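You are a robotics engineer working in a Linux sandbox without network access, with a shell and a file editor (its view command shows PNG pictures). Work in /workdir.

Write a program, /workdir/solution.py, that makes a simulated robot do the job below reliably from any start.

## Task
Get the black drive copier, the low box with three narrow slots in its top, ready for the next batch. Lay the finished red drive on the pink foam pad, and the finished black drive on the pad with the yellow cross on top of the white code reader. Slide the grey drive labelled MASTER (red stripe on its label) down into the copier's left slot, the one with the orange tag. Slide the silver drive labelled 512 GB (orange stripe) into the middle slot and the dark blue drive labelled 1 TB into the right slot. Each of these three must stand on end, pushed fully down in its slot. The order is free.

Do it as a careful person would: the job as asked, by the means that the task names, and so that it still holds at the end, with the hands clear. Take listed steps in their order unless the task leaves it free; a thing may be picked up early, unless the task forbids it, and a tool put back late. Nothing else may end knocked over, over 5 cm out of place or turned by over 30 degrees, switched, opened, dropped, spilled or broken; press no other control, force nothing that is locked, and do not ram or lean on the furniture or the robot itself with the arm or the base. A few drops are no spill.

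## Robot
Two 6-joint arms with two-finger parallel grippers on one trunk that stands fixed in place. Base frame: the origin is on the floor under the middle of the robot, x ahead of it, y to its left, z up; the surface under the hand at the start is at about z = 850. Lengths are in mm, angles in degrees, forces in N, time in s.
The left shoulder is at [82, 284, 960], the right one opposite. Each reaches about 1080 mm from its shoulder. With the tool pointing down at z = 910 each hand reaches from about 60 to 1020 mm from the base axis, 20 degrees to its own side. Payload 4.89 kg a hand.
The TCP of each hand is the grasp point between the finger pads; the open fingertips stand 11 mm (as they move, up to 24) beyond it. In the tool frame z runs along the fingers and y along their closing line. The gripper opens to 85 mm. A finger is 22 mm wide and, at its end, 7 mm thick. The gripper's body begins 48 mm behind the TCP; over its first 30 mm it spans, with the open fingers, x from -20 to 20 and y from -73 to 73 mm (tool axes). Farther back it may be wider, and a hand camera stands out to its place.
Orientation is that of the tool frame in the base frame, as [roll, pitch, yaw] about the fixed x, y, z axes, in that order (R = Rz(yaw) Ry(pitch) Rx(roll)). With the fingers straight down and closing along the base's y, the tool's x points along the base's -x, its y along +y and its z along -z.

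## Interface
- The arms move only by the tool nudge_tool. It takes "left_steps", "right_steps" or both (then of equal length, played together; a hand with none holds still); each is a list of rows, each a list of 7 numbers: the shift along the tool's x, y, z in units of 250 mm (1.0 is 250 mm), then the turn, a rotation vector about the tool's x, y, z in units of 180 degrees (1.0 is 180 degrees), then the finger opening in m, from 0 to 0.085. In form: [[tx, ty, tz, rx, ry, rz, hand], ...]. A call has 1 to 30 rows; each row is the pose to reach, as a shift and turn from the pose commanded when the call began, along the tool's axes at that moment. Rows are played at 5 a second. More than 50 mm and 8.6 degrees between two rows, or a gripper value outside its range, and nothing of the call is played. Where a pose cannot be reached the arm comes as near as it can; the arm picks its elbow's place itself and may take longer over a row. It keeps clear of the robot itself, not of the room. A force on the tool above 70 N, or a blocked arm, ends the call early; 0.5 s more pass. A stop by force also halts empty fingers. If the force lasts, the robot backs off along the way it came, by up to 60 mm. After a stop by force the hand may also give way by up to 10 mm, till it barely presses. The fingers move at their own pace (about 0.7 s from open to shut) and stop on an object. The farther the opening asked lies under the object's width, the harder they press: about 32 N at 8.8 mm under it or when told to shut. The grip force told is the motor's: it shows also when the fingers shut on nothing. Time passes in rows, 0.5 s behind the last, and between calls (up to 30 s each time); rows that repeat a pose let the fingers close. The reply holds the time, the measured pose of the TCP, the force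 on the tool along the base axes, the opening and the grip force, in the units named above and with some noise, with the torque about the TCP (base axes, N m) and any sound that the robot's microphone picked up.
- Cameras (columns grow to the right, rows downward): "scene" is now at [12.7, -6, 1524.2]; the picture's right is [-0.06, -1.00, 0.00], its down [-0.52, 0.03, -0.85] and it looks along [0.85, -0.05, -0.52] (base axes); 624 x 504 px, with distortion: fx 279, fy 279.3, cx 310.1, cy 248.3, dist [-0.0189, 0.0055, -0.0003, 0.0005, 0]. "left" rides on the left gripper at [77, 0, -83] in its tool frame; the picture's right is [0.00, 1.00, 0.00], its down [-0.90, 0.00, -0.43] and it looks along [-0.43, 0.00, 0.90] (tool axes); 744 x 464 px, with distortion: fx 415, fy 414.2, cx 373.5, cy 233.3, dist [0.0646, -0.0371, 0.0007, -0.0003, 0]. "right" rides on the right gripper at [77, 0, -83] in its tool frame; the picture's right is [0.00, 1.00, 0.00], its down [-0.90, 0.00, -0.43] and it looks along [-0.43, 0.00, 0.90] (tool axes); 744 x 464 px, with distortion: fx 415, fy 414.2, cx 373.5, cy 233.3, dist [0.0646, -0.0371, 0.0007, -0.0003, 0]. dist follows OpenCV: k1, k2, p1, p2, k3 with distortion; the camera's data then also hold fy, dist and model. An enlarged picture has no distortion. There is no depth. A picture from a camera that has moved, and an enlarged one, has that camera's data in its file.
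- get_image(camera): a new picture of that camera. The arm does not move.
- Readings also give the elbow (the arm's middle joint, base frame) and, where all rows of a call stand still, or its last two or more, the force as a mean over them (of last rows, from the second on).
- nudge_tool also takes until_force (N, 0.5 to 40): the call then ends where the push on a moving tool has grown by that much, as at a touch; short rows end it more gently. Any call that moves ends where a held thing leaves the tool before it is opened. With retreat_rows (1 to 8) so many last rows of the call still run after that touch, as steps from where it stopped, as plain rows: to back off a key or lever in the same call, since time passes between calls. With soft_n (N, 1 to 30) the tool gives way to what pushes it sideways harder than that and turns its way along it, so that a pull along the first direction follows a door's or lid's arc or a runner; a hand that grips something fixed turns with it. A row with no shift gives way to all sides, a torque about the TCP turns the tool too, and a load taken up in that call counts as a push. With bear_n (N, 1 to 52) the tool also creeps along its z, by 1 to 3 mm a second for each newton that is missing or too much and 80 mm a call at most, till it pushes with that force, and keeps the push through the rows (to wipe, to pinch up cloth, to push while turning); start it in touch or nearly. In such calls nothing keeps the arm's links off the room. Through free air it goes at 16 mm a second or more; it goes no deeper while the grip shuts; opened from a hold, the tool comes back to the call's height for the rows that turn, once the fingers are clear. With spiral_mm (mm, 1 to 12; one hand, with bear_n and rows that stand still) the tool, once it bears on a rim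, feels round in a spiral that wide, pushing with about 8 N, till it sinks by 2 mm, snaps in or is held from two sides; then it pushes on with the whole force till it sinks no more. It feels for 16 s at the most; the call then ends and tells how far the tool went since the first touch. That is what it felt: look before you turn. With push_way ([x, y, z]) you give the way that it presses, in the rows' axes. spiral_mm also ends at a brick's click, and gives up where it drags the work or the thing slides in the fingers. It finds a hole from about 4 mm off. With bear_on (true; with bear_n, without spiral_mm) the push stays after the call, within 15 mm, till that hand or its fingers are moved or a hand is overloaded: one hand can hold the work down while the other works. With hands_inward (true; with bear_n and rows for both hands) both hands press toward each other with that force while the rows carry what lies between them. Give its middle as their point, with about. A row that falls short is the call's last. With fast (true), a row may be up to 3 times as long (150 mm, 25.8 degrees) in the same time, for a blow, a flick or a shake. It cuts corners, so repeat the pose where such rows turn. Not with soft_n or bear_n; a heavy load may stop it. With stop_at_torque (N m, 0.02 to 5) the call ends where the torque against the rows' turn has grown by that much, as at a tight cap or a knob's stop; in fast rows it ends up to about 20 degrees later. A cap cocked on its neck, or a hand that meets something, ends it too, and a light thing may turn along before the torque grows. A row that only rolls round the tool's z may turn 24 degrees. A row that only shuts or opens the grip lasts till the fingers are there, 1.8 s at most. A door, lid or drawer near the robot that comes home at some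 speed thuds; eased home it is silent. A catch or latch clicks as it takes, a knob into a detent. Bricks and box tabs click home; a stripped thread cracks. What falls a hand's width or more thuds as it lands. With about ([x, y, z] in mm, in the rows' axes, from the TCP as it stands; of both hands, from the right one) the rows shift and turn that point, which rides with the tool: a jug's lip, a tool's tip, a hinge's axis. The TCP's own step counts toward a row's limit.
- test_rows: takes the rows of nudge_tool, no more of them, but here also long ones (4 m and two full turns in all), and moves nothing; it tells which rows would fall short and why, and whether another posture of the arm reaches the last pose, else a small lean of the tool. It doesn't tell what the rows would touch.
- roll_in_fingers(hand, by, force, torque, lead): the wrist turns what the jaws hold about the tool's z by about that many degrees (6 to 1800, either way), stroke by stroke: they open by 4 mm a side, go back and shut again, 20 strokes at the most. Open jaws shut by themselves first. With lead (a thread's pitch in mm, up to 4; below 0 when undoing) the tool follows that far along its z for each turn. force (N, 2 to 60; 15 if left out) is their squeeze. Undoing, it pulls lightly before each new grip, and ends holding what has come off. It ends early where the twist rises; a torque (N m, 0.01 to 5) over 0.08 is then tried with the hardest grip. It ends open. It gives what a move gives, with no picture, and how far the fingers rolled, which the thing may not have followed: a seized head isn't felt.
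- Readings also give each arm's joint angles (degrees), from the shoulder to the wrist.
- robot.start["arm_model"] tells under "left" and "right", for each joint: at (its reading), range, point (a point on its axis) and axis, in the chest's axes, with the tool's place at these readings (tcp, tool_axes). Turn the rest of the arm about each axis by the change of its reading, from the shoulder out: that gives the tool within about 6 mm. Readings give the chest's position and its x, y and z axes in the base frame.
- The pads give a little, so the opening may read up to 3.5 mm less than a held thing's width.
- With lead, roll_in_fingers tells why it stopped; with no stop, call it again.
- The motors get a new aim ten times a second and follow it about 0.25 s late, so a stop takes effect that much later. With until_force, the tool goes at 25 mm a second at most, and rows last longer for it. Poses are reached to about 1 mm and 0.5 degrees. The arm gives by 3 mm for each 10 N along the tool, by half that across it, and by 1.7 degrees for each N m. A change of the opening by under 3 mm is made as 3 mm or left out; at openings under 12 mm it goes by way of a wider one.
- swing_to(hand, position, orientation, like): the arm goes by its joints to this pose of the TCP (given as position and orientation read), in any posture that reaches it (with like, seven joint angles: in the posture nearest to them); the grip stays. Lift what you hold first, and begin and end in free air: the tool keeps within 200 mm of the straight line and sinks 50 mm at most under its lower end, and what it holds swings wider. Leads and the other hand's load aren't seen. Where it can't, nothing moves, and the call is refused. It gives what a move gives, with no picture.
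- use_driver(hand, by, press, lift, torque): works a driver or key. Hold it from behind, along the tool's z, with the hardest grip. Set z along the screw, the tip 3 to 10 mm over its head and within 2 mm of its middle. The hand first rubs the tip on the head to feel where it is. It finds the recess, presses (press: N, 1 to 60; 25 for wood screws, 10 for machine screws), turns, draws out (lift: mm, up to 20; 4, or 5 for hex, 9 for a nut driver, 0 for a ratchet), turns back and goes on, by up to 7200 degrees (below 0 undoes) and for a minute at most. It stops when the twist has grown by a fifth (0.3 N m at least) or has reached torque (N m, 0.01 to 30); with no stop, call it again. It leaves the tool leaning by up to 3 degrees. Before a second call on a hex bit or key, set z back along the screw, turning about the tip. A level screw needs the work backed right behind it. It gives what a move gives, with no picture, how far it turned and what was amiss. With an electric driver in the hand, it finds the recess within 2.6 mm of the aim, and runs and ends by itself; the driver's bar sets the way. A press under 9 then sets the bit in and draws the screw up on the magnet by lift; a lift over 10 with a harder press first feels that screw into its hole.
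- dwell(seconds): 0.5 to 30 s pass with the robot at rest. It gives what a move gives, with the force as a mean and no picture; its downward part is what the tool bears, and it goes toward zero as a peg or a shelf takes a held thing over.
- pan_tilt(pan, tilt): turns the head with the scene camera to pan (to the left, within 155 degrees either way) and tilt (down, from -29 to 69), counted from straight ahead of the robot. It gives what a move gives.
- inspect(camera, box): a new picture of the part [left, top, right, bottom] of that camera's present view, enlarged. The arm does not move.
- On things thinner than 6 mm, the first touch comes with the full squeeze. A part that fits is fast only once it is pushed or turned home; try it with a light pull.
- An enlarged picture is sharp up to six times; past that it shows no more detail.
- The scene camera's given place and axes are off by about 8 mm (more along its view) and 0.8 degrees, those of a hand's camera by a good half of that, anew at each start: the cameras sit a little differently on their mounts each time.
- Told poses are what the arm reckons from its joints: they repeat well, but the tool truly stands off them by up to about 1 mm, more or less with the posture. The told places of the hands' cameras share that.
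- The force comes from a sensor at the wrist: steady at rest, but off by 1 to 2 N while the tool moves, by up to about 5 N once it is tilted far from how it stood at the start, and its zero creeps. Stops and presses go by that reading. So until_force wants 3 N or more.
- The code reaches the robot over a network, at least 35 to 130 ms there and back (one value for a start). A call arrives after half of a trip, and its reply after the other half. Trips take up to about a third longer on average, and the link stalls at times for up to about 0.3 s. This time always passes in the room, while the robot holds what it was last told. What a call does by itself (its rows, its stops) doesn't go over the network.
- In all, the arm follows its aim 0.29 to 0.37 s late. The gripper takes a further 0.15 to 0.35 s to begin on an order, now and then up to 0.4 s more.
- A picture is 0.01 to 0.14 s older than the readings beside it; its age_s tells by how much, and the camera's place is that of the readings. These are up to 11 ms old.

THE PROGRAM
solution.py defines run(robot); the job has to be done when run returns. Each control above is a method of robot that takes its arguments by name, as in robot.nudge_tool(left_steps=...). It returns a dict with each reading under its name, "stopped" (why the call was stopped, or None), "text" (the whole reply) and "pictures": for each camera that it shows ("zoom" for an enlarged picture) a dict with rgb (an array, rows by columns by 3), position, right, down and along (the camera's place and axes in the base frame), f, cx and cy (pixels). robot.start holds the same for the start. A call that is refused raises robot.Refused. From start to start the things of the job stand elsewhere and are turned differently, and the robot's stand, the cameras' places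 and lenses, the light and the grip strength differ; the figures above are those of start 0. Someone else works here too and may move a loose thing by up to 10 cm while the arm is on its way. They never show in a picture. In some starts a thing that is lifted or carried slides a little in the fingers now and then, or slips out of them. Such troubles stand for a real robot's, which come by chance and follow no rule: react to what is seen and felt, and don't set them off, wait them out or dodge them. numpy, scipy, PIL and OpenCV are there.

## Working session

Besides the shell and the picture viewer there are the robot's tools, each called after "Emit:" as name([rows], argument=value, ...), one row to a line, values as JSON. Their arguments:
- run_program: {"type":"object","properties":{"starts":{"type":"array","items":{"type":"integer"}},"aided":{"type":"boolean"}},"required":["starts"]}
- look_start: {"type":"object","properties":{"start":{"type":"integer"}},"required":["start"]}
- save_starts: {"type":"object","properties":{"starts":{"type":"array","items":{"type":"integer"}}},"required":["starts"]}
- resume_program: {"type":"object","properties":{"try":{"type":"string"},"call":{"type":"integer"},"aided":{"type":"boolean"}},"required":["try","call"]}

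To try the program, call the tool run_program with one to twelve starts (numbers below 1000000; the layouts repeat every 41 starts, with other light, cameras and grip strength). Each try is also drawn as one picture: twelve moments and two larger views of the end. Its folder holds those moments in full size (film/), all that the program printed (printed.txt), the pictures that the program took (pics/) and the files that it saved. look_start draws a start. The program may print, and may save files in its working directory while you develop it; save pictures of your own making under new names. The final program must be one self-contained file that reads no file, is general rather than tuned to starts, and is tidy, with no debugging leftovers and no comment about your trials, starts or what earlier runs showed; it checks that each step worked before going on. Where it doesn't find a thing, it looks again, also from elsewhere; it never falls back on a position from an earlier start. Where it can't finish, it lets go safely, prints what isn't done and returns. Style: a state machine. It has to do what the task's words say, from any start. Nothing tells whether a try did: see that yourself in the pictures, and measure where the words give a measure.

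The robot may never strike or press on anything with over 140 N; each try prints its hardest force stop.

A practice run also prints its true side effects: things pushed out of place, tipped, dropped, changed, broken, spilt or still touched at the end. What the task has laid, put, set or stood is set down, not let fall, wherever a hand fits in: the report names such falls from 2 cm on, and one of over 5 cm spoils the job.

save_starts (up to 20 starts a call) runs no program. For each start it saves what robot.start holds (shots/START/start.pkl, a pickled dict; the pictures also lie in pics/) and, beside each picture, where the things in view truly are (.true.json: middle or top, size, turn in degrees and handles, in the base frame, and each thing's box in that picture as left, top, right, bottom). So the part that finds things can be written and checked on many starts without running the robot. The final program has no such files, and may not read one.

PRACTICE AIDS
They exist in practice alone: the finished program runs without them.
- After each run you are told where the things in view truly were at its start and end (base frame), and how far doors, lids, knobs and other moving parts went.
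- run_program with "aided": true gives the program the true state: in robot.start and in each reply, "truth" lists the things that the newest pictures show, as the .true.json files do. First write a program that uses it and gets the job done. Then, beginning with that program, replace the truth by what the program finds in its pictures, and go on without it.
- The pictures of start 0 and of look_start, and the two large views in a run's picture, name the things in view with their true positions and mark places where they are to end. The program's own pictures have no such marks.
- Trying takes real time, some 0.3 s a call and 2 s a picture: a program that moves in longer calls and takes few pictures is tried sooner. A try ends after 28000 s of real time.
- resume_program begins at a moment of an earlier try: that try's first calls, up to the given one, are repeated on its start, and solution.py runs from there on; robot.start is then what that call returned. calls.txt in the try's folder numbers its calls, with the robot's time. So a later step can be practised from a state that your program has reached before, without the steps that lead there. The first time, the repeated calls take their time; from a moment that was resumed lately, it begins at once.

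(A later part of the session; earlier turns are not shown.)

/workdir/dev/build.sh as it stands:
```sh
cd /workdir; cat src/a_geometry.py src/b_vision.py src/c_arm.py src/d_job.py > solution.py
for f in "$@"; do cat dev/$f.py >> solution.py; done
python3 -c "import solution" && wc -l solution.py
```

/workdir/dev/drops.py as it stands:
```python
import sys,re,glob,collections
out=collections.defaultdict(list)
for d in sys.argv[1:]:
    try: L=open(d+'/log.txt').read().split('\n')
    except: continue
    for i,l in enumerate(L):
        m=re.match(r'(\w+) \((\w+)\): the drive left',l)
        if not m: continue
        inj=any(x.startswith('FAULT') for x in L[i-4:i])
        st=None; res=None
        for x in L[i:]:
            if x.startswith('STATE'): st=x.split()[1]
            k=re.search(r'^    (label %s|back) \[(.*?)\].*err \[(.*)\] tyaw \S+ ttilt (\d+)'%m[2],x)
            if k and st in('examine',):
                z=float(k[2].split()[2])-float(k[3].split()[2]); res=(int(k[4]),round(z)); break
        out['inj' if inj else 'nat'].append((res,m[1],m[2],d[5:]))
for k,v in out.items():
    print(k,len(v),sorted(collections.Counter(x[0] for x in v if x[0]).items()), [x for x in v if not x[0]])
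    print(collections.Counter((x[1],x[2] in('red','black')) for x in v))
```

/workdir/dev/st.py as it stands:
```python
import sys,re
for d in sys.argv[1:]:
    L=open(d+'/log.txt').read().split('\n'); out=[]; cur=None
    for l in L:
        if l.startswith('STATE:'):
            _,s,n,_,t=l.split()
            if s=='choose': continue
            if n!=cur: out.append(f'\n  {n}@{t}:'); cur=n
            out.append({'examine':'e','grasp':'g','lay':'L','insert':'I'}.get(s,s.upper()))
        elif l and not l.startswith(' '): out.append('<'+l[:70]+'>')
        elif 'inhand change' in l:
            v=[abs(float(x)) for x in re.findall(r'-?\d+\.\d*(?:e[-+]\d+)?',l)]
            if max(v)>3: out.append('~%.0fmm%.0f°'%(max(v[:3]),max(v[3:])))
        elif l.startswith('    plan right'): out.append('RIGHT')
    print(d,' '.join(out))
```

Emit:
run_program(starts=[3075,3077,3079,3081,3083,3086,3088,3091,3096,3101], aided=true)

```text
start 3075: the program ran to its end; ended at 137 s after 68 calls; force stops 0; side effects: none; picture: runs/025_start3075/film.png
truly, at the start (base frame, mm): solid-state drive middle [863.0, 73.0, 935.0], turned -90.0 degrees; antistatic foam pad middle [668.0, -30.0, 863.0]; solid-state drive middle [863.0, -37.0, 935.0], turned -90.0 degrees; code reader pad top [685.0, -341.0, 912.0], turned -90.0 degrees; solid-state drive middle [611.0, 315.0, 855.0], turned 135.0 degrees; solid-state drive middle [669.0, 195.0, 855.0], turned -1.0 degrees; solid-state drive middle [627.0, 83.0, 855.0], turned 151.0 degrees; desiccator door middle [880.0, 496.0, 1114.0], turned to 0.0 degrees (shut 0.0, open 105.0); solvent dispenser middle [780.0, 314.0, 894.0], turned -90.0 degrees; cleanroom wiper middle [677.0, 459.0, 853.0], its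 own corners [[621.0, 510.0, 851.0], [619.0, 505.0, 851.0], [624.0, 503.0, 852.0], [631.0, 507.0, 854.0]], 30% lying open; desiccator nitrogen valve middle [847.0, 365.0, 900.0], turned to -0.0 degrees (shut 0.0, open 90.0); antistatic brush middle [801.0, 470.0, 857.0], turned -87.0 degrees; flash drive middle [697.0, 564.0, 855.0], turned -98.0 degrees; memory card middle [642.0, 575.0, 852.0], turned -80.0 degrees; desiccator power switch middle [883.0, 467.0, 896.0], turned to 7.0 degrees (shut -7.0, open 7.0); code reader scan button middle [609.0, -372.0, 886.0], slid to -0.0 (shut 0.0, open 2.0)
truly, at the end (base frame, mm): solid-state drive middle [863.0, 73.0, 935.0], turned -90.0 degrees; antistatic foam pad middle [668.0, -30.0, 863.0]; solid-state drive middle [685.0, -339.0, 917.0], turned 179.0 degrees; code reader pad top [685.0, -341.0, 912.0], turned -90.0 degrees; solid-state drive middle [611.0, 315.0, 855.0], turned 135.0 degrees; solid-state drive middle [669.0, 195.0, 855.0], turned -1.0 degrees; solid-state drive middle [627.0, 83.0, 855.0], turned 151.0 degrees; code reader scan button middle [609.0, -372.0, 886.0], slid to -0.0 (shut 0.0, open 2.0); memory card middle [642.0, 575.0, 852.0], turned -80.0 degrees
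truly, parts that move: desiccator door turns from 0 (shut) to 105 (open) degrees: 0 at the start, 0 to 0 on the way, 0 at the end; desiccator nitrogen valve turns from 0 (shut) to 90 (open) degrees: -0 at the start, -0 to -0 on the way, -0 at the end; desiccator power switch turns from -7 (shut) to 7 (open) degrees: 7 at the start, 7 to 7 on the way, 7 at the end; code reader scan button slides from 0 (shut) to 2 (open) mm: -0 at the start, -0 to -0 on the way, -0 at the end; drive copier power switch turns from -7 (shut) to 7 (open) degrees: 7 at the start, 7 to 7 on the way, 7 at the end; drive copier mode dial turns from -60 (shut) to 60 (open) degrees: -60 at the start, -60 to -60 on the way, -60 at the end; drive copier start button slides from 0 (shut) to 2 (open) mm: -0 at the start, -0 to -0 on the way, -0 at the end; drive copier stop button slides from 0 (shut) to 2 (open) mm: -0 at the start, -0 to -0 on the way, -0 at the end
FAULT black 10 of 23
LAY (black): the drive left the fingers
Not in place: red, silver, blue, master

start 3077: the program ran to its end; ended at 115 s after 58 calls; force stops 0; side effects: none; picture: runs/025_start3077/film.png
truly, at the start (base frame, mm): solid-state drive middle [786.0, 86.0, 935.0], turned -88.0 degrees; antistatic foam pad middle [594.0, -24.0, 863.0]; solid-state drive middle [789.0, -24.0, 935.0], turned -88.0 degrees; code reader pad top [623.0, -334.0, 912.0], turned -88.0 degrees; solid-state drive middle [568.0, 338.0, 855.0], turned -110.0 degrees; solid-state drive middle [600.0, 202.0, 855.0], turned -23.0 degrees; solid-state drive middle [547.0, 89.0, 855.0], turned -174.0 degrees; pen middle [622.0, -129.0, 855.0], turned -2.0 degrees; code reader scan button middle [548.0, -368.0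, 886.0], slid to -0.0 (shut 0.0, open 2.0); desiccator door middle [788.0, 509.0, 1114.0], turned to 0.0 degrees (shut 0.0, open 105.0); drive copier power switch middle [692.0, -62.0, 885.0], turned to 7.0 degrees (shut -7.0, open 7.0); solvent dispenser middle [695.0, 323.0, 894.0], turned -88.0 degrees; drive copier stop button middle [693.0, 11.0, 896.0], slid to -0.0 (shut 0.0, open 2.0); cleanroom wiper middle [587.0, 465.0, 853.0], its own corners [[529.0, 514.0, 851.0], [528.0, 509.0, 851.0], [532.0, 507.0, 852.0], [539.0, 511.0, 854.0]], 30% lying open; desiccator nitrogen valve middle [760.0, 377.0, 900.0], turned to -0.0 degrees (shut 0.0, open 90.0); drive copier start button middle [691.0, 52.0, 896.0], slid to -0.0 (shut 0.0, open 2.0)
truly, at the end (base frame, mm): solid-state drive middle [786.0, 86.0, 935.0], turned -88.0 degrees; antistatic foam pad middle [594.0, -21.0, 863.0]; solid-state drive middle [624.0, -332.0, 917.0], turned -89.0 degrees; code reader pad top [623.0, -334.0, 912.0], turned -88.0 degrees; solid-state drive middle [568.0, 338.0, 855.0], turned -110.0 degrees; solid-state drive middle [600.0, 202.0, 855.0], turned -23.0 degrees; solid-state drive middle [547.0, 89.0, 855.0], turned -174.0 degrees; code reader scan button middle [548.0, -368.0, 886.0], slid to -0.0 (shut 0.0, open 2.0); memory card middle [548.0, 580.0, 852.0], turned -78.0 degrees; cleanroom wiper middle [587.0, 465.0, 853.0], its own corners [[529.0, 514.0, 851.0], [528.0, 509.0, 851.0], [532.0, 507.0, 852.0], [539.0, 511.0, 854.0]], 30% lying open; desiccator door middle [788.0, 509.0, 1114.0], turned to 0.0 degrees (shut 0.0, open 105.0); flash drive middle [603.0, 571.0, 855.0], turned -96.0 degrees; flash module middle [540.0, 679.0, 851.0], turned -83.0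 degrees
truly, parts that move: code reader scan button slides from 0 (shut) to 2 (open) mm: -0 at the start, -0 to -0 on the way, -0 at the end; desiccator door turns from 0 (shut) to 105 (open) degrees: 0 at the start, 0 to 0 on the way, 0 at the end; drive copier power switch turns from -7 (shut) to 7 (open) degrees: 7 at the start, 7 to 7 on the way, 7 at the end; drive copier stop button slides from 0 (shut) to 2 (open) mm: -0 at the start, -0 to -0 on the way, -0 at the end; desiccator nitrogen valve turns from 0 (shut) to 90 (open) degrees: -0 at the start, -0 to -0 on the way, -0 at the end; drive copier start button slides from 0 (shut) to 2 (open) mm: -0 at the start, -0 to -0 on the way, -0 at the end; drive copier mode dial turns from -60 (shut) to 60 (open) degrees: -60 at the start, -60 to -60 on the way, -60 at the end; desiccator power switch turns from -7 (shut) to 7 (open) degrees: 7 at the start, 7 to 7 on the way, 7 at the end
FAULT black 9 of 22
LAY (black): the drive left the fingers
Not in place: red, silver, blue, master

start 3079: the program ran to its end; ended at 180 s after 84 calls; force stops 0; side effects: none; picture: runs/025_start3079/film.png
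truly, at the start (base frame, mm): solid-state drive middle [792.0, 143.0, 935.0], turned -84.0 degrees; antistatic foam pad middle [609.0, 19.0, 863.0]; solid-state drive middle [803.0, 34.0, 935.0], turned -84.0 degrees; code reader pad top [660.0, -287.0, 912.0], turned -84.0 degrees; solid-state drive middle [582.0, 363.0, 855.0], turned 25.0 degrees; solid-state drive middle [530.0, 248.0, 855.0], turned 4.0 degrees; solid-state drive middle [597.0, 139.0, 855.0], turned 6.0 degrees; code reader scan button middle [588.0, -327.0, 886.0], slid to -0.0 (shut 0.0, open 2.0); pen middle [644.0, -83.0, 855.0], turned 2.0 degrees; solvent dispenser middle [683.0, 374.0, 894.0], turned -84.0 degrees; drive copier power switch middle [710.0, -11.0, 885.0], turned to 7.0 degrees (shut -7.0, open 7.0); drive copier mode dial middle [685.0, 166.0, 891.0], turned to -60.0 degrees (shut -60.0, open 60.0); drive copier stop button middle [704.0, 61.0, 896.0], slid to -0.0 (shut 0.0, open 2.0); cleanroom wiper middle [565.0, 507.0, 853.0], its own corners [[504.0, 552.0, 851.0], [503.0, 546.0, 851.0], [508.0, 545.0, 852.0], [514.0, 549.0, 854.0]], 30% lying open; drive copier start button middle [700.0, 103.0, 896.0], slid to -0.0 (shut 0.0, open 2.0); desiccator nitrogen valve middle [745.0, 431.0, 900.0], turned to -0.0 degrees (shut 0.0, open 90.0)
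truly, at the end (base frame, mm): solid-state drive middle [792.0, 143.0, 935.0], turned -84.0 degrees; antistatic foam pad middle [609.0, 19.0, 863.0]; solid-state drive middle [661.0, -287.0, 917.0], turned -174.0 degrees; code reader pad top [660.0, -287.0, 912.0], turned -84.0 degrees; solid-state drive middle [582.0, 363.0, 855.0], turned 25.0 degrees; solid-state drive middle [530.0, 248.0, 855.0], turned 4.0 degrees; solid-state drive middle [597.0, 139.0, 855.0], turned 6.0 degrees; cleanroom wiper middle [565.0, 507.0, 853.0], its own corners [[504.0, 552.0, 851.0], [503.0, 546.0, 851.0], [508.0, 545.0, 852.0], [514.0, 549.0, 854.0]], 30% lying open; code reader scan button middle [588.0, -327.0, 886.0], slid to -0.0 (shut 0.0, open 2.0); desiccator door middle [763.0, 566.0, 1114.0], turned to 0.0 degrees (shut 0.0, open 105.0); memory card middle [518.0, 618.0, 852.0], turned -74.0 degrees; flash drive middle [574.0, 614.0, 855.0], turned -92.0 degrees; solvent dispenser middle [683.0, 374.0, 894.0], turned -84.0 degrees
truly, parts that move: code reader scan button slides from 0 (shut) to 2 (open) mm: -0 at the start, -0 to -0 on the way, -0 at the end; drive copier power switch turns from -7 (shut) to 7 (open) degrees: 7 at the start, 7 to 7 on the way, 7 at the end; drive copier mode dial turns from -60 (shut) to 60 (open) degrees: -60 at the start, -60 to -60 on the way, -60 at the end; drive copier stop button slides from 0 (shut) to 2 (open) mm: -0 at the start, -0 to -0 on the way, -0 at the end; drive copier start button slides from 0 (shut) to 2 (open) mm: -0 at the start, -0 to -0 on the way, -0 at the end; desiccator nitrogen valve turns from 0 (shut) to 90 (open) degrees: -0 at the start, -0 to -0 on the way, -0 at the end; desiccator door turns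 from 0 (shut) to 105 (open) degrees: 0 at the start, 0 to 0 on the way, 0 at the end; desiccator power switch turns from -7 (shut) to 7 (open) degrees: 7 at the start, 7 to 7 on the way, 7 at the end
FAULT black 15 of 22
LAY (black): the drive left the fingers
LAY (black): the drive left the fingers
Not in place: red, silver, blue, master

start 3081: the program ran to its end; ended at 144 s after 71 calls; force stops 0; side effects: none; picture: runs/025_start3081/film.png
truly, at the start (base frame, mm): solid-state drive middle [857.0, 25.0, 935.0], turned -92.0 degrees; antistatic foam pad middle [658.0, -73.0, 863.0]; solid-state drive middle [853.0, -85.0, 935.0], turned -92.0 degrees; code reader pad top [667.0, -383.0, 912.0], turned -92.0 degrees; solid-state drive middle [654.0, 307.0, 855.0], turned 167.0 degrees; solid-state drive middle [676.0, 185.0, 855.0], turned 79.0 degrees; solid-state drive middle [598.0, 49.0, 855.0], turned 48.0 degrees; pen middle [679.0, -179.0, 855.0], turned -6.0 degrees; code reader scan button middle [590.0, -413.0, 886.0], slid to -0.0 (shut 0.0, open 2.0); drive copier power switch middle [753.0, -117.0, 885.0], turned to 7.0 degrees (shut -7.0, open 7.0); drive copier stop button middle [758.0, -44.0, 896.0], slid to -0.0 (shut 0.0, open 2.0); solvent dispenser middle [780.0, 268.0, 894.0], turned -92.0 degrees; cleanroom wiper middle [681.0, 416.0, 853.0], its own corners [[626.0, 469.0, 851.0], [624.0, 464.0, 851.0], [629.0, 462.0, 852.0], [636.0, 465.0, 854.0]], 30% lying open; desiccator door middle [885.0, 448.0, 1114.0], turned to 0.0 degrees (shut 0.0, open 105.0); drive copier start button middle [760.0, -3.0, 896.0], slid to -0.0 (shut 0.0, open 2.0); desiccator nitrogen valve middle [849.0, 317.0, 900.0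], turned to -0.0 degrees (shut 0.0, open 90.0)
truly, at the end (base frame, mm): solid-state drive middle [857.0, 25.0, 935.0], turned -92.0 degrees; antistatic foam pad middle [658.0, -73.0, 863.0]; solid-state drive middle [668.0, -383.0, 917.0], turned -92.0 degrees; code reader pad top [667.0, -383.0, 912.0], turned -92.0 degrees; solid-state drive middle [654.0, 307.0, 855.0], turned 167.0 degrees; solid-state drive middle [676.0, 185.0, 855.0], turned 79.0 degrees; solid-state drive middle [598.0, 49.0, 855.0], turned 48.0 degrees; code reader scan button middle [590.0, -413.0, 886.0], slid to -0.0 (shut 0.0, open 2.0); memory card middle [649.0, 533.0, 852.0], turned -82.0 degrees
truly, parts that move: code reader scan button slides from 0 (shut) to 2 (open) mm: -0 at the start, -0 to -0 on the way, -0 at the end; drive copier power switch turns from -7 (shut) to 7 (open) degrees: 7 at the start, 7 to 7 on the way, 7 at the end; drive copier stop button slides from 0 (shut) to 2 (open) mm: -0 at the start, -0 to -0 on the way, -0 at the end; desiccator door turns from 0 (shut) to 105 (open) degrees: 0 at the start, 0 to 0 on the way, 0 at the end; drive copier start button slides from 0 (shut) to 2 (open) mm: -0 at the start, -0 to -0 on the way, -0 at the end; desiccator nitrogen valve turns from 0 (shut) to 90 (open) degrees: -0 at the start, -0 to -0 on the way, -0 at the end; drive copier mode dial turns from -60 (shut) to 60 (open) degrees: -60 at the start, -60 to -60 on the way, -60 at the end; desiccator power switch turns from -7 (shut) to 7 (open) degrees: 7 at the start, 7 to 7 on the way, 7 at the end
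FAULT black 13 of 18
LAY (black): the drive left the fingers
Not in place: red, silver, blue, master

start 3083: the program ran to its end; ended at 146 s after 71 calls; force stops 0; side effects: none; picture: runs/025_start3083/film.png
truly, at the start (base frame, mm): solid-state drive middle [817.0, 178.0, 935.0], turned -85.0 degrees; antistatic foam pad middle [632.0, 56.0, 863.0]; solid-state drive middle [826.0, 68.0, 935.0], turned -85.0 degrees; code reader pad top [679.0, -251.0, 912.0], turned -85.0 degrees; solid-state drive middle [606.0, 415.0, 855.0], turned 90.0 degrees; solid-state drive middle [612.0, 280.0, 855.0], turned 4.0 degrees; solid-state drive middle [585.0, 160.0, 855.0], turned 25.0 degrees; solvent dispenser middle [711.0, 409.0, 894.0], turned -85.0 degrees; cleanroom wiper middle [595.0, 544.0, 853.0], its own corners [[534.0, 590.0, 851.0], [533.0, 584.0, 851.0], [538.0, 583.0, 852.0], [544.0, 587.0, 854.0]], 30% lying open; desiccator door middle [793.0, 600.0, 1114.0], turned to 0.0 degrees (shut 0.0, open 105.0); drive copier mode dial middle [710.0, 201.0, 891.0], turned to -60.0 degrees (shut -60.0, open 60.0); desiccator nitrogen valve middle [773.0, 466.0, 900.0], turned to -0.0 degrees (shut 0.0, open 90.0); code reader scan button middle [606.0, -290.0, 886.0], slid to -0.0 (shut 0.0, open 2.0); pen middle [666.0, -47.0, 855.0], turned 1.0 degrees; antistatic brush middle [717.0, 566.0, 857.0], turned -82.0 degrees; drive copier start button middle [724.0, 138.0, 896.0], slid to -0.0 (shut 0.0, open 2.0)
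truly, at the end (base frame, mm): solid-state drive middle [817.0, 178.0, 935.0], turned -85.0 degrees; antistatic foam pad middle [632.0, 56.0, 863.0]; solid-state drive middle [679.0, -250.0, 917.0], turned 95.0 degrees; code reader pad top [679.0, -251.0, 912.0], turned -85.0 degrees; solid-state drive middle [606.0, 415.0, 855.0], turned 90.0 degrees; solid-state drive middle [612.0, 280.0, 855.0], turned 4.0 degrees; solid-state drive middle [585.0, 160.0, 855.0], turned 25.0 degrees; cleanroom wiper middle [595.0, 544.0, 853.0], its own corners [[534.0, 590.0, 851.0], [533.0, 584.0, 851.0], [538.0, 583.0, 852.0], [544.0, 587.0, 854.0]], 30% lying open; code reader scan button middle [606.0, -290.0, 886.0], slid to -0.0 (shut 0.0, open 2.0); memory card middle [549.0, 656.0, 852.0], turned -75.0 degrees; desiccator door middle [793.0, 600.0, 1114.0], turned to 0.0 degrees (shut 0.0, open 105.0)
truly, parts that move: desiccator door turns from 0 (shut) to 105 (open) degrees: 0 at the start, 0 to 0 on the way, 0 at the end; drive copier mode dial turns from -60 (shut) to 60 (open) degrees: -60 at the start, -60 to -60 on the way, -60 at the end; desiccator nitrogen valve turns from 0 (shut) to 90 (open) degrees: -0 at the start, -0 to -0 on the way, -0 at the end; code reader scan button slides from 0 (shut) to 2 (open) mm: -0 at the start, -0 to -0 on the way, -0 at the end; drive copier start button slides from 0 (shut) to 2 (open) mm: -0 at the start, -0 to -0 on the way, -0 at the end; drive copier power switch turns from -7 (shut) to 7 (open) degrees: 7 at the start, 7 to 7 on the way, 7 at the end; drive copier stop button slides from 0 (shut) to 2 (open) mm: -0 at the start, -0 to -0 on the way, -0 at the end; desiccator power switch turns from -7 (shut) to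 7 (open) degrees: 7 at the start, 7 to 7 on the way, 7 at the end
FAULT black 16 of 23
LAY (black): the drive left the fingers
Not in place: red, silver, blue, master

start 3086: the program ran to its end; ended at 103 s after 51 calls; force stops 0; side effects: none; picture: runs/025_start3086/film.png
truly, at the start (base frame, mm): solid-state drive middle [855.0, 44.0, 935.0], turned -96.0 degrees; antistatic foam pad middle [651.0, -40.0, 863.0]; solid-state drive middle [844.0, -65.0, 935.0], turned -96.0 degrees; code reader pad top [638.0, -350.0, 912.0], turned -96.0 degrees; solid-state drive middle [644.0, 330.0, 855.0], turned -164.0 degrees; solid-state drive middle [641.0, 200.0, 855.0], turned -59.0 degrees; solid-state drive middle [611.0, 65.0, 855.0], turned -173.0 degrees; code reader scan button middle [559.0, -374.0, 886.0], slid to -0.0 (shut 0.0, open 2.0); pen middle [664.0, -147.0, 855.0], turned -10.0 degrees; drive copier power switch middle [743.0, -90.0, 885.0], turned to 7.0 degrees (shut -7.0, open 7.0); drive copier stop button middle [752.0, -18.0, 896.0], slid to -0.0 (shut 0.0, open 2.0); drive copier start button middle [757.0, 23.0, 896.0], slid to -0.0 (shut 0.0, open 2.0); drive copier mode dial middle [755.0, 88.0, 891.0], turned to -60.0 degrees (shut -60.0, open 60.0); solvent dispenser middle [796.0, 292.0, 894.0], turned -96.0 degrees
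truly, at the end (base frame, mm): solid-state drive middle [855.0, 44.0, 935.0], turned -96.0 degrees; antistatic foam pad middle [651.0, -40.0, 863.0]; solid-state drive middle [638.0, -348.0, 917.0], turned -7.0 degrees; code reader pad top [638.0, -350.0, 912.0], turned -96.0 degrees; solid-state drive middle [644.0, 330.0, 855.0], turned -164.0 degrees; solid-state drive middle [641.0, 200.0, 855.0], turned -59.0 degrees; solid-state drive middle [611.0, 65.0, 855.0], turned -173.0 degrees; code reader scan button middle [559.0, -374.0, 886.0], slid to -0.0 (shut 0.0, open 2.0)
truly, parts that move: code reader scan button slides from 0 (shut) to 2 (open) mm: -0 at the start, -0 to -0 on the way, -0 at the end; drive copier power switch turns from -7 (shut) to 7 (open) degrees: 7 at the start, 7 to 7 on the way, 7 at the end; drive copier stop button slides from 0 (shut) to 2 (open) mm: -0 at the start, -0 to -0 on the way, -0 at the end; drive copier start button slides from 0 (shut) to 2 (open) mm: -0 at the start, -0 to -0 on the way, -0 at the end; drive copier mode dial turns from -60 (shut) to 60 (open) degrees: -60 at the start, -60 to -60 on the way, -60 at the end; desiccator nitrogen valve turns from 0 (shut) to 90 (open) degrees: -0 at the start, -0 to -0 on the way, -0 at the end; desiccator power switch turns from -7 (shut) to 7 (open) degrees: 7 at the start, 7 to 7 on the way, 7 at the end; test bench cards drawer slides from 0 (shut) to 380 (open) mm: 0 at the start, 0 to 0 on the way, 0 at the end
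FAULT black 17 of 23
LAY (black): the drive left the fingers
Not in place: red, silver, blue, master

start 3088: the program ran to its end; ended at 128 s after 68 calls; force stops 0; side effects: none; picture: runs/025_start3088/film.png
truly, at the start (base frame, mm): solid-state drive middle [813.0, -1.0, 935.0], turned -94.0 degrees; antistatic foam pad middle [612.0, -93.0, 863.0]; solid-state drive middle [806.0, -111.0, 935.0], turned -94.0 degrees; code reader pad top [611.0, -403.0, 912.0], turned -94.0 degrees; solid-state drive middle [575.0, 247.0, 855.0], turned -163.0 degrees; solid-state drive middle [652.0, 113.0, 855.0], turned -15.0 degrees; solid-state drive middle [550.0, 10.0, 855.0], turned 82.0 degrees; pen middle [630.0, -199.0, 855.0], turned -8.0 degrees; drive copier power switch middle [706.0, -140.0, 885.0], turned to 7.0 degrees (shut -7.0, open 7.0); drive copier stop button middle [713.0, -67.0, 896.0], slid to -0.0 (shut 0.0, open 2.0); code reader scan button middle [533.0, -430.0, 886.0], slid to -0.0 (shut 0.0, open 2.0); drive copier start button middle [716.0, -26.0, 896.0], slid to -0.0 (shut 0.0, open 2.0); drive copier mode dial middle [712.0, 39.0, 891.0], turned to -60.0 degrees (shut -60.0, open 60.0); solvent dispenser middle [745.0, 244.0, 894.0], turned -94.0 degrees; desiccator door middle [855.0, 421.0, 1114.0], turned to 0.0 degrees (shut 0.0, open 105.0); cleanroom wiper middle [651.0, 396.0, 853.0], its own corners [[598.0, 450.0, 851.0], [595.0, 444.0, 851.0], [600.0, 442.0, 852.0], [607.0, 446.0, 854.0]], 30% lying open
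truly, at the end (base frame, mm): solid-state drive middle [813.0, -1.0, 935.0], turned -94.0 degrees; antistatic foam pad middle [605.0, -73.0, 863.0]; solid-state drive middle [612.0, -401.0, 917.0], turned 85.0 degrees; code reader pad top [611.0, -403.0, 912.0], turned -94.0 degrees; solid-state drive middle [575.0, 247.0, 855.0], turned -163.0 degrees; solid-state drive middle [652.0, 113.0, 855.0], turned -15.0 degrees; solid-state drive middle [549.0, 10.0, 855.0], turned 82.0 degrees; code reader scan button middle [533.0, -430.0, 886.0], slid to -0.0 (shut 0.0, open 2.0); memory card middle [622.0, 513.0, 852.0], turned -84.0 degrees; cleanroom wiper middle [651.0, 396.0, 853.0], its own corners [[598.0, 450.0, 851.0], [595.0, 444.0, 851.0], [600.0, 442.0, 852.0], [607.0, 446.0, 854.0]], 30% lying open
truly, parts that move: drive copier power switch turns from -7 (shut) to 7 (open) degrees: 7 at the start, 7 to 7 on the way, 7 at the end; drive copier stop button slides from 0 (shut) to 2 (open) mm: -0 at the start, -0 to -0 on the way, -0 at the end; code reader scan button slides from 0 (shut) to 2 (open) mm: -0 at the start, -0 to -0 on the way, -0 at the end; drive copier start button slides from 0 (shut) to 2 (open) mm: -0 at the start, -0 to -0 on the way, -0 at the end; drive copier mode dial turns from -60 (shut) to 60 (open) degrees: -60 at the start, -60 to -60 on the way, -60 at the end; desiccator door turns from 0 (shut) to 105 (open) degrees: 0 at the start, 0 to 0 on the way, 0 at the end; desiccator nitrogen valve turns from 0 (shut) to 90 (open) degrees: -0 at the start, -0 to -0 on the way, -0 at the end; test bench cards drawer slides from 0 (shut) to 380 (open) mm: 0 at the start, 0 to 0 on the way, 0 at the end
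FAULT black 10 of 18
LAY (black): the drive left the fingers
Not in place: red, silver, blue, master

start 3091: the program ran to its end; ended at 118 s after 57 calls; force stops 0; side effects: none; picture: runs/025_start3091/film.png
truly, at the start (base frame, mm): solid-state drive middle [800.0, 72.0, 935.0], turned -92.0 degrees; antistatic foam pad middle [601.0, -26.0, 863.0]; solid-state drive middle [796.0, -38.0, 935.0], turned -92.0 degrees; code reader pad top [610.0, -336.0, 912.0], turned -92.0 degrees; solid-state drive middle [616.0, 335.0, 855.0], turned -48.0 degrees; solid-state drive middle [609.0, 199.0, 855.0], turned -3.0 degrees; solid-state drive middle [561.0, 91.0, 855.0], turned -99.0 degrees; solvent dispenser middle [723.0, 315.0, 894.0], turned -92.0 degrees; desiccator nitrogen valve middle [792.0, 364.0, 900.0], turned to -0.0 degrees (shut 0.0, open 90.0); drive copier mode dial middle [697.0, 109.0, 891.0], turned to -60.0 degrees (shut -60.0, open 60.0); desiccator door middle [828.0, 495.0, 1114.0], turned to 0.0 degrees (shut 0.0, open 105.0); cleanroom wiper middle [625.0, 464.0, 853.0], its own corners [[570.0, 516.0, 851.0], [568.0, 511.0, 851.0], [573.0, 509.0, 852.0], [580.0, 512.0, 854.0]], 30% lying open; drive copier start button middle [703.0, 44.0, 896.0], slid to -0.0 (shut 0.0, open 2.0); antistatic brush middle [749.0, 470.0, 857.0], turned -89.0 degrees; code reader scan button middle [533.0, -365.0, 886.0], slid to -0.0 (shut 0.0, open 2.0); desiccator power switch middle [831.0, 465.0, 896.0], turned to 7.0 degrees (shut -7.0, open 7.0)
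truly, at the end (base frame, mm): solid-state drive middle [800.0, 72.0, 935.0], turned -92.0 degrees; antistatic foam pad middle [601.0, -26.0, 863.0]; solid-state drive middle [607.0, -334.0, 917.0], turned -92.0 degrees; code reader pad top [610.0, -336.0, 912.0], turned -92.0 degrees; solid-state drive middle [616.0, 335.0, 855.0], turned -48.0 degrees; solid-state drive middle [609.0, 199.0, 855.0], turned -3.0 degrees; solid-state drive middle [561.0, 91.0, 855.0], turned -99.0 degrees; code reader scan button middle [533.0, -365.0, 886.0], slid to -0.0 (shut 0.0, open 2.0); memory card middle [593.0, 580.0, 852.0], turned -82.0 degrees; cleanroom wiper middle [625.0, 464.0, 853.0], its own corners [[570.0, 516.0, 851.0], [568.0, 511.0, 851.0], [573.0, 509.0, 852.0], [580.0, 512.0, 854.0]], 30% lying open
truly, parts that move: desiccator nitrogen valve turns from 0 (shut) to 90 (open) degrees: -0 at the start, -0 to -0 on the way, -0 at the end; drive copier mode dial turns from -60 (shut) to 60 (open) degrees: -60 at the start, -60 to -60 on the way, -60 at the end; desiccator door turns from 0 (shut) to 105 (open) degrees: 0 at the start, 0 to 0 on the way, 0 at the end; drive copier start button slides from 0 (shut) to 2 (open) mm: -0 at the start, -0 to -0 on the way, -0 at the end; code reader scan button slides from 0 (shut) to 2 (open) mm: -0 at the start, -0 to -0 on the way, -0 at the end; desiccator power switch turns from -7 (shut) to 7 (open) degrees: 7 at the start, 7 to 7 on the way, 7 at the end; drive copier power switch turns from -7 (shut) to 7 (open) degrees: 7 at the start, 7 to 7 on the way, 7 at the end; drive copier stop button slides from 0 (shut) to 2 (open) mm: -0 at the start, -0 to -0 on the way, -0 at the end
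FAULT black 13 of 23
LAY (black): the drive left the fingers
Not in place: red, silver, blue, master

start 3096: the program ran to its end; ended at 170 s after 84 calls; force stops 0; side effects: none; picture: runs/025_start3096/film.png
truly, at the start (base frame, mm): solid-state drive middle [834.0, -17.0, 935.0], turned -95.0 degrees; antistatic foam pad middle [630.0, -104.0, 863.0]; solid-state drive middle [824.0, -127.0, 935.0], turned -95.0 degrees; code reader pad top [621.0, -414.0, 912.0], turned -95.0 degrees; solid-state drive middle [638.0, 212.0, 855.0], turned -5.0 degrees; solid-state drive middle [651.0, 120.0, 855.0], turned -6.0 degrees; solid-state drive middle [654.0, 4.0, 855.0], turned -40.0 degrees; code reader scan button middle [543.0, -439.0, 886.0], slid to -0.0 (shut 0.0, open 2.0); pen middle [645.0, -211.0, 855.0], turned -9.0 degrees; drive copier power switch middle [723.0, -153.0, 885.0], turned to 7.0 degrees (shut -7.0, open 7.0); drive copier start button middle [736.0, -40.0, 896.0], slid to -0.0 (shut 0.0, open 2.0); drive copier mode dial middle [734.0, 25.0, 891.0], turned to -60.0 degrees (shut -60.0, open 60.0); solvent dispenser middle [772.0, 229.0, 894.0], turned -95.0 degrees
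truly, at the end (base frame, mm): solid-state drive middle [834.0, -17.0, 935.0], turned -95.0 degrees; antistatic foam pad middle [630.0, -104.0, 863.0]; solid-state drive middle [623.0, -416.0, 917.0], turned 85.0 degrees; code reader pad top [621.0, -414.0, 912.0], turned -95.0 degrees; solid-state drive middle [638.0, 212.0, 855.0], turned -5.0 degrees; solid-state drive middle [651.0, 120.0, 855.0], turned -6.0 degrees; solid-state drive middle [654.0, 4.0, 855.0], turned -40.0 degrees; code reader scan button middle [543.0, -439.0, 886.0], slid to -0.0 (shut 0.0, open 2.0); memory card middle [657.0, 501.0, 852.0], turned -85.0 degrees
truly, parts that move: code reader scan button slides from 0 (shut) to 2 (open) mm: -0 at the start, -0 to -0 on the way, -0 at the end; drive copier power switch turns from -7 (shut) to 7 (open) degrees: 7 at the start, 7 to 7 on the way, 7 at the end; drive copier start button slides from 0 (shut) to 2 (open) mm: -0 at the start, -0 to -0 on the way, -0 at the end; drive copier mode dial turns from -60 (shut) to 60 (open) degrees: -60 at the start, -60 to -60 on the way, -60 at the end; drive copier stop button slides from 0 (shut) to 2 (open) mm: -0 at the start, -0 to -0 on the way, -0 at the end; desiccator nitrogen valve turns from 0 (shut) to 90 (open) degrees: -0 at the start, -0 to -0 on the way, -0 at the end; test bench cards drawer slides from 0 (shut) to 380 (open) mm: 0 at the start, 0 to 0 on the way, 0 at the end; ioniser fan turns from 0 (shut) to 360 (open) degrees: -0 at the start, -0 to -0 on the way, -0 at the end
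FAULT black 10 of 16
LAY (black): the drive left the fingers
GRASP (black): the fingers did not get the drive
GRASP (black): the fingers did not get the drive
Not in place: red, silver, blue, master

start 3101: the program ran to its end; ended at 139 s after 68 calls; force stops 0; side effects: none; picture: runs/025_start3101/film.png
truly, at the start (base frame, mm): solid-state drive middle [780.0, -26.0, 935.0], turned -97.0 degrees; antistatic foam pad middle [574.0, -106.0, 863.0]; solid-state drive middle [766.0, -135.0, 935.0], turned -97.0 degrees; code reader pad top [556.0, -417.0, 912.0], turned -97.0 degrees; solid-state drive middle [617.0, 247.0, 855.0], turned -80.0 degrees; drive copier source slot top [793.0, 83.0, 890.0], turned -97.0 degrees; solid-state drive middle [601.0, 117.0, 855.0], turned -8.0 degrees; solid-state drive middle [537.0, 19.0, 855.0], turned 94.0 degrees; desiccator door middle [844.0, 393.0, 1114.0], turned to 0.0 degrees (shut 0.0, open 105.0); solvent dispenser middle [725.0, 223.0, 894.0], turned -97.0 degrees; cleanroom wiper middle [639.0, 379.0, 853.0], its own corners [[589.0, 436.0, 851.0], [586.0, 431.0, 851.0], [591.0, 428.0, 852.0], [598.0, 432.0, 854.0]], 30% lying open; desiccator nitrogen valve middle [797.0, 266.0, 900.0], turned to -0.0 degrees (shut 0.0, open 90.0); antistatic brush middle [763.0, 375.0, 857.0], turned -94.0 degrees; desiccator power switch middle [845.0, 363.0, 896.0], turned to 7.0 degrees (shut -7.0, open 7.0); flash drive middle [671.0, 481.0, 855.0], turned -105.0 degrees; memory card middle [617.0, 498.0, 852.0], turned -87.0 degrees
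truly, at the end (base frame, mm): solid-state drive middle [780.0, -26.0, 935.0], turned -97.0 degrees; antistatic foam pad middle [569.0, -105.0, 863.0]; solid-state drive middle [556.0, -414.0, 917.0], turned 172.0 degrees; code reader pad top [556.0, -417.0, 912.0], turned -97.0 degrees; solid-state drive middle [617.0, 247.0, 855.0], turned -80.0 degrees; solid-state drive middle [601.0, 117.0, 855.0], turned -8.0 degrees; solid-state drive middle [537.0, 19.0, 855.0], turned 94.0 degrees; code reader scan button middle [477.0, -439.0, 886.0], slid to -0.0 (shut 0.0, open 2.0); memory card middle [617.0, 498.0, 852.0], turned -87.0 degrees; cleanroom wiper middle [639.0, 379.0, 853.0], its own corners [[589.0, 436.0, 851.0], [586.0, 431.0, 851.0], [591.0, 428.0, 852.0], [598.0, 432.0, 854.0]], 30% lying open
truly, parts that move: desiccator door turns from 0 (shut) to 105 (open) degrees: 0 at the start, 0 to 0 on the way, 0 at the end; desiccator nitrogen valve turns from 0 (shut) to 90 (open) degrees: -0 at the start, -0 to -0 on the way, -0 at the end; desiccator power switch turns from -7 (shut) to 7 (open) degrees: 7 at the start, 7 to 7 on the way, 7 at the end; drive copier power switch turns from -7 (shut) to 7 (open) degrees: 7 at the start, 7 to 7 on the way, 7 at the end; drive copier stop button slides from 0 (shut) to 2 (open) mm: -0 at the start, -0 to -0 on the way, -0 at the end; drive copier start button slides from 0 (shut) to 2 (open) mm: -0 at the start, -0 to -0 on the way, -0 at the end; code reader scan button slides from 0 (shut) to 2 (open) mm: -0 at the start, -0 to -0 on the way, -0 at the end; drive copier mode dial turns from -60 (shut) to 60 (open) degrees: -60 at the start, -60 to -60 on the way, -60 at the end
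FAULT black 8 of 22
LAY (black): the drive left the fingers
Not in place: red, silver, blue, master
```

```bash
cd /workdir && python3 dev/st.py runs/025_* | grep "black@" | sed -e 's/ ([a-z]*): the drive left the fingers> RECOVER/!>/g' -e 's/<FAULT[^>]*>//' -e 's/CHECK.*//' -e 's/ (black): the fingers did not get the drive> RECOVER/ miss>/g' | cut -c1-150; python3 dev/drops.py runs/025_* | cut -c1-250; rm -rf src_v6; cp -r src src_v6; sh dev/build.sh; grep -n -i -E "truth|debug|trial|earlier run|start [0-9]|open\(|pickle|imwrite" solution.py; tail -5 solution.py; md5sum solution.py
```

```text
  black@32.4: e g L  <LAY!> SEARCH e g L e g L 
  black@30.5: e g ~4mm0° L  <LAY!> SEARCH e DRAG e g L 
  black@31.2: e g L  <LAY!> SEARCH e g L e g L <LAY!> SEARCH e g L 
  black@30.9: e g L  <LAY!> SEARCH e g L e g L 
  black@31.5: e g L  <LAY!> SEARCH e g L e g L ~4mm0° 
  black@30.7: e g L  <LAY!> SEARCH e g L 
  black@31.1: e g L  <LAY!> SEARCH e g L e g L 
  black@31.1: e g ~4mm0° L  <LAY!> SEARCH e DRAG e g L 
  black@31.2: e g e g L  <LAY!> SEARCH e DRAG e g <GRASP miss> e g <GRASP miss> e DRAG e g L 
  black@32.3: e g L  <LAY!> SEARCH e g L e g L 
inj 10 [((0, 855), 1), ((0, 935), 1), ((2, 856), 2), ((3, 857), 1), ((8, 862), 1), ((8, 863), 1), ((10, 862), 1), ((171, 864), 1), ((180, 855), 1)] []
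Counter({('LAY', True): 10})
nat 1 [((0, 855), 1)] []
Counter({('LAY', True): 1})
1492 solution.py
        return State.CHOOSE if self.pending() else State.END


def run(robot):
    Job(robot).run()
c4e9432a54d99ca555689aad36d4f8a9  solution.py
```

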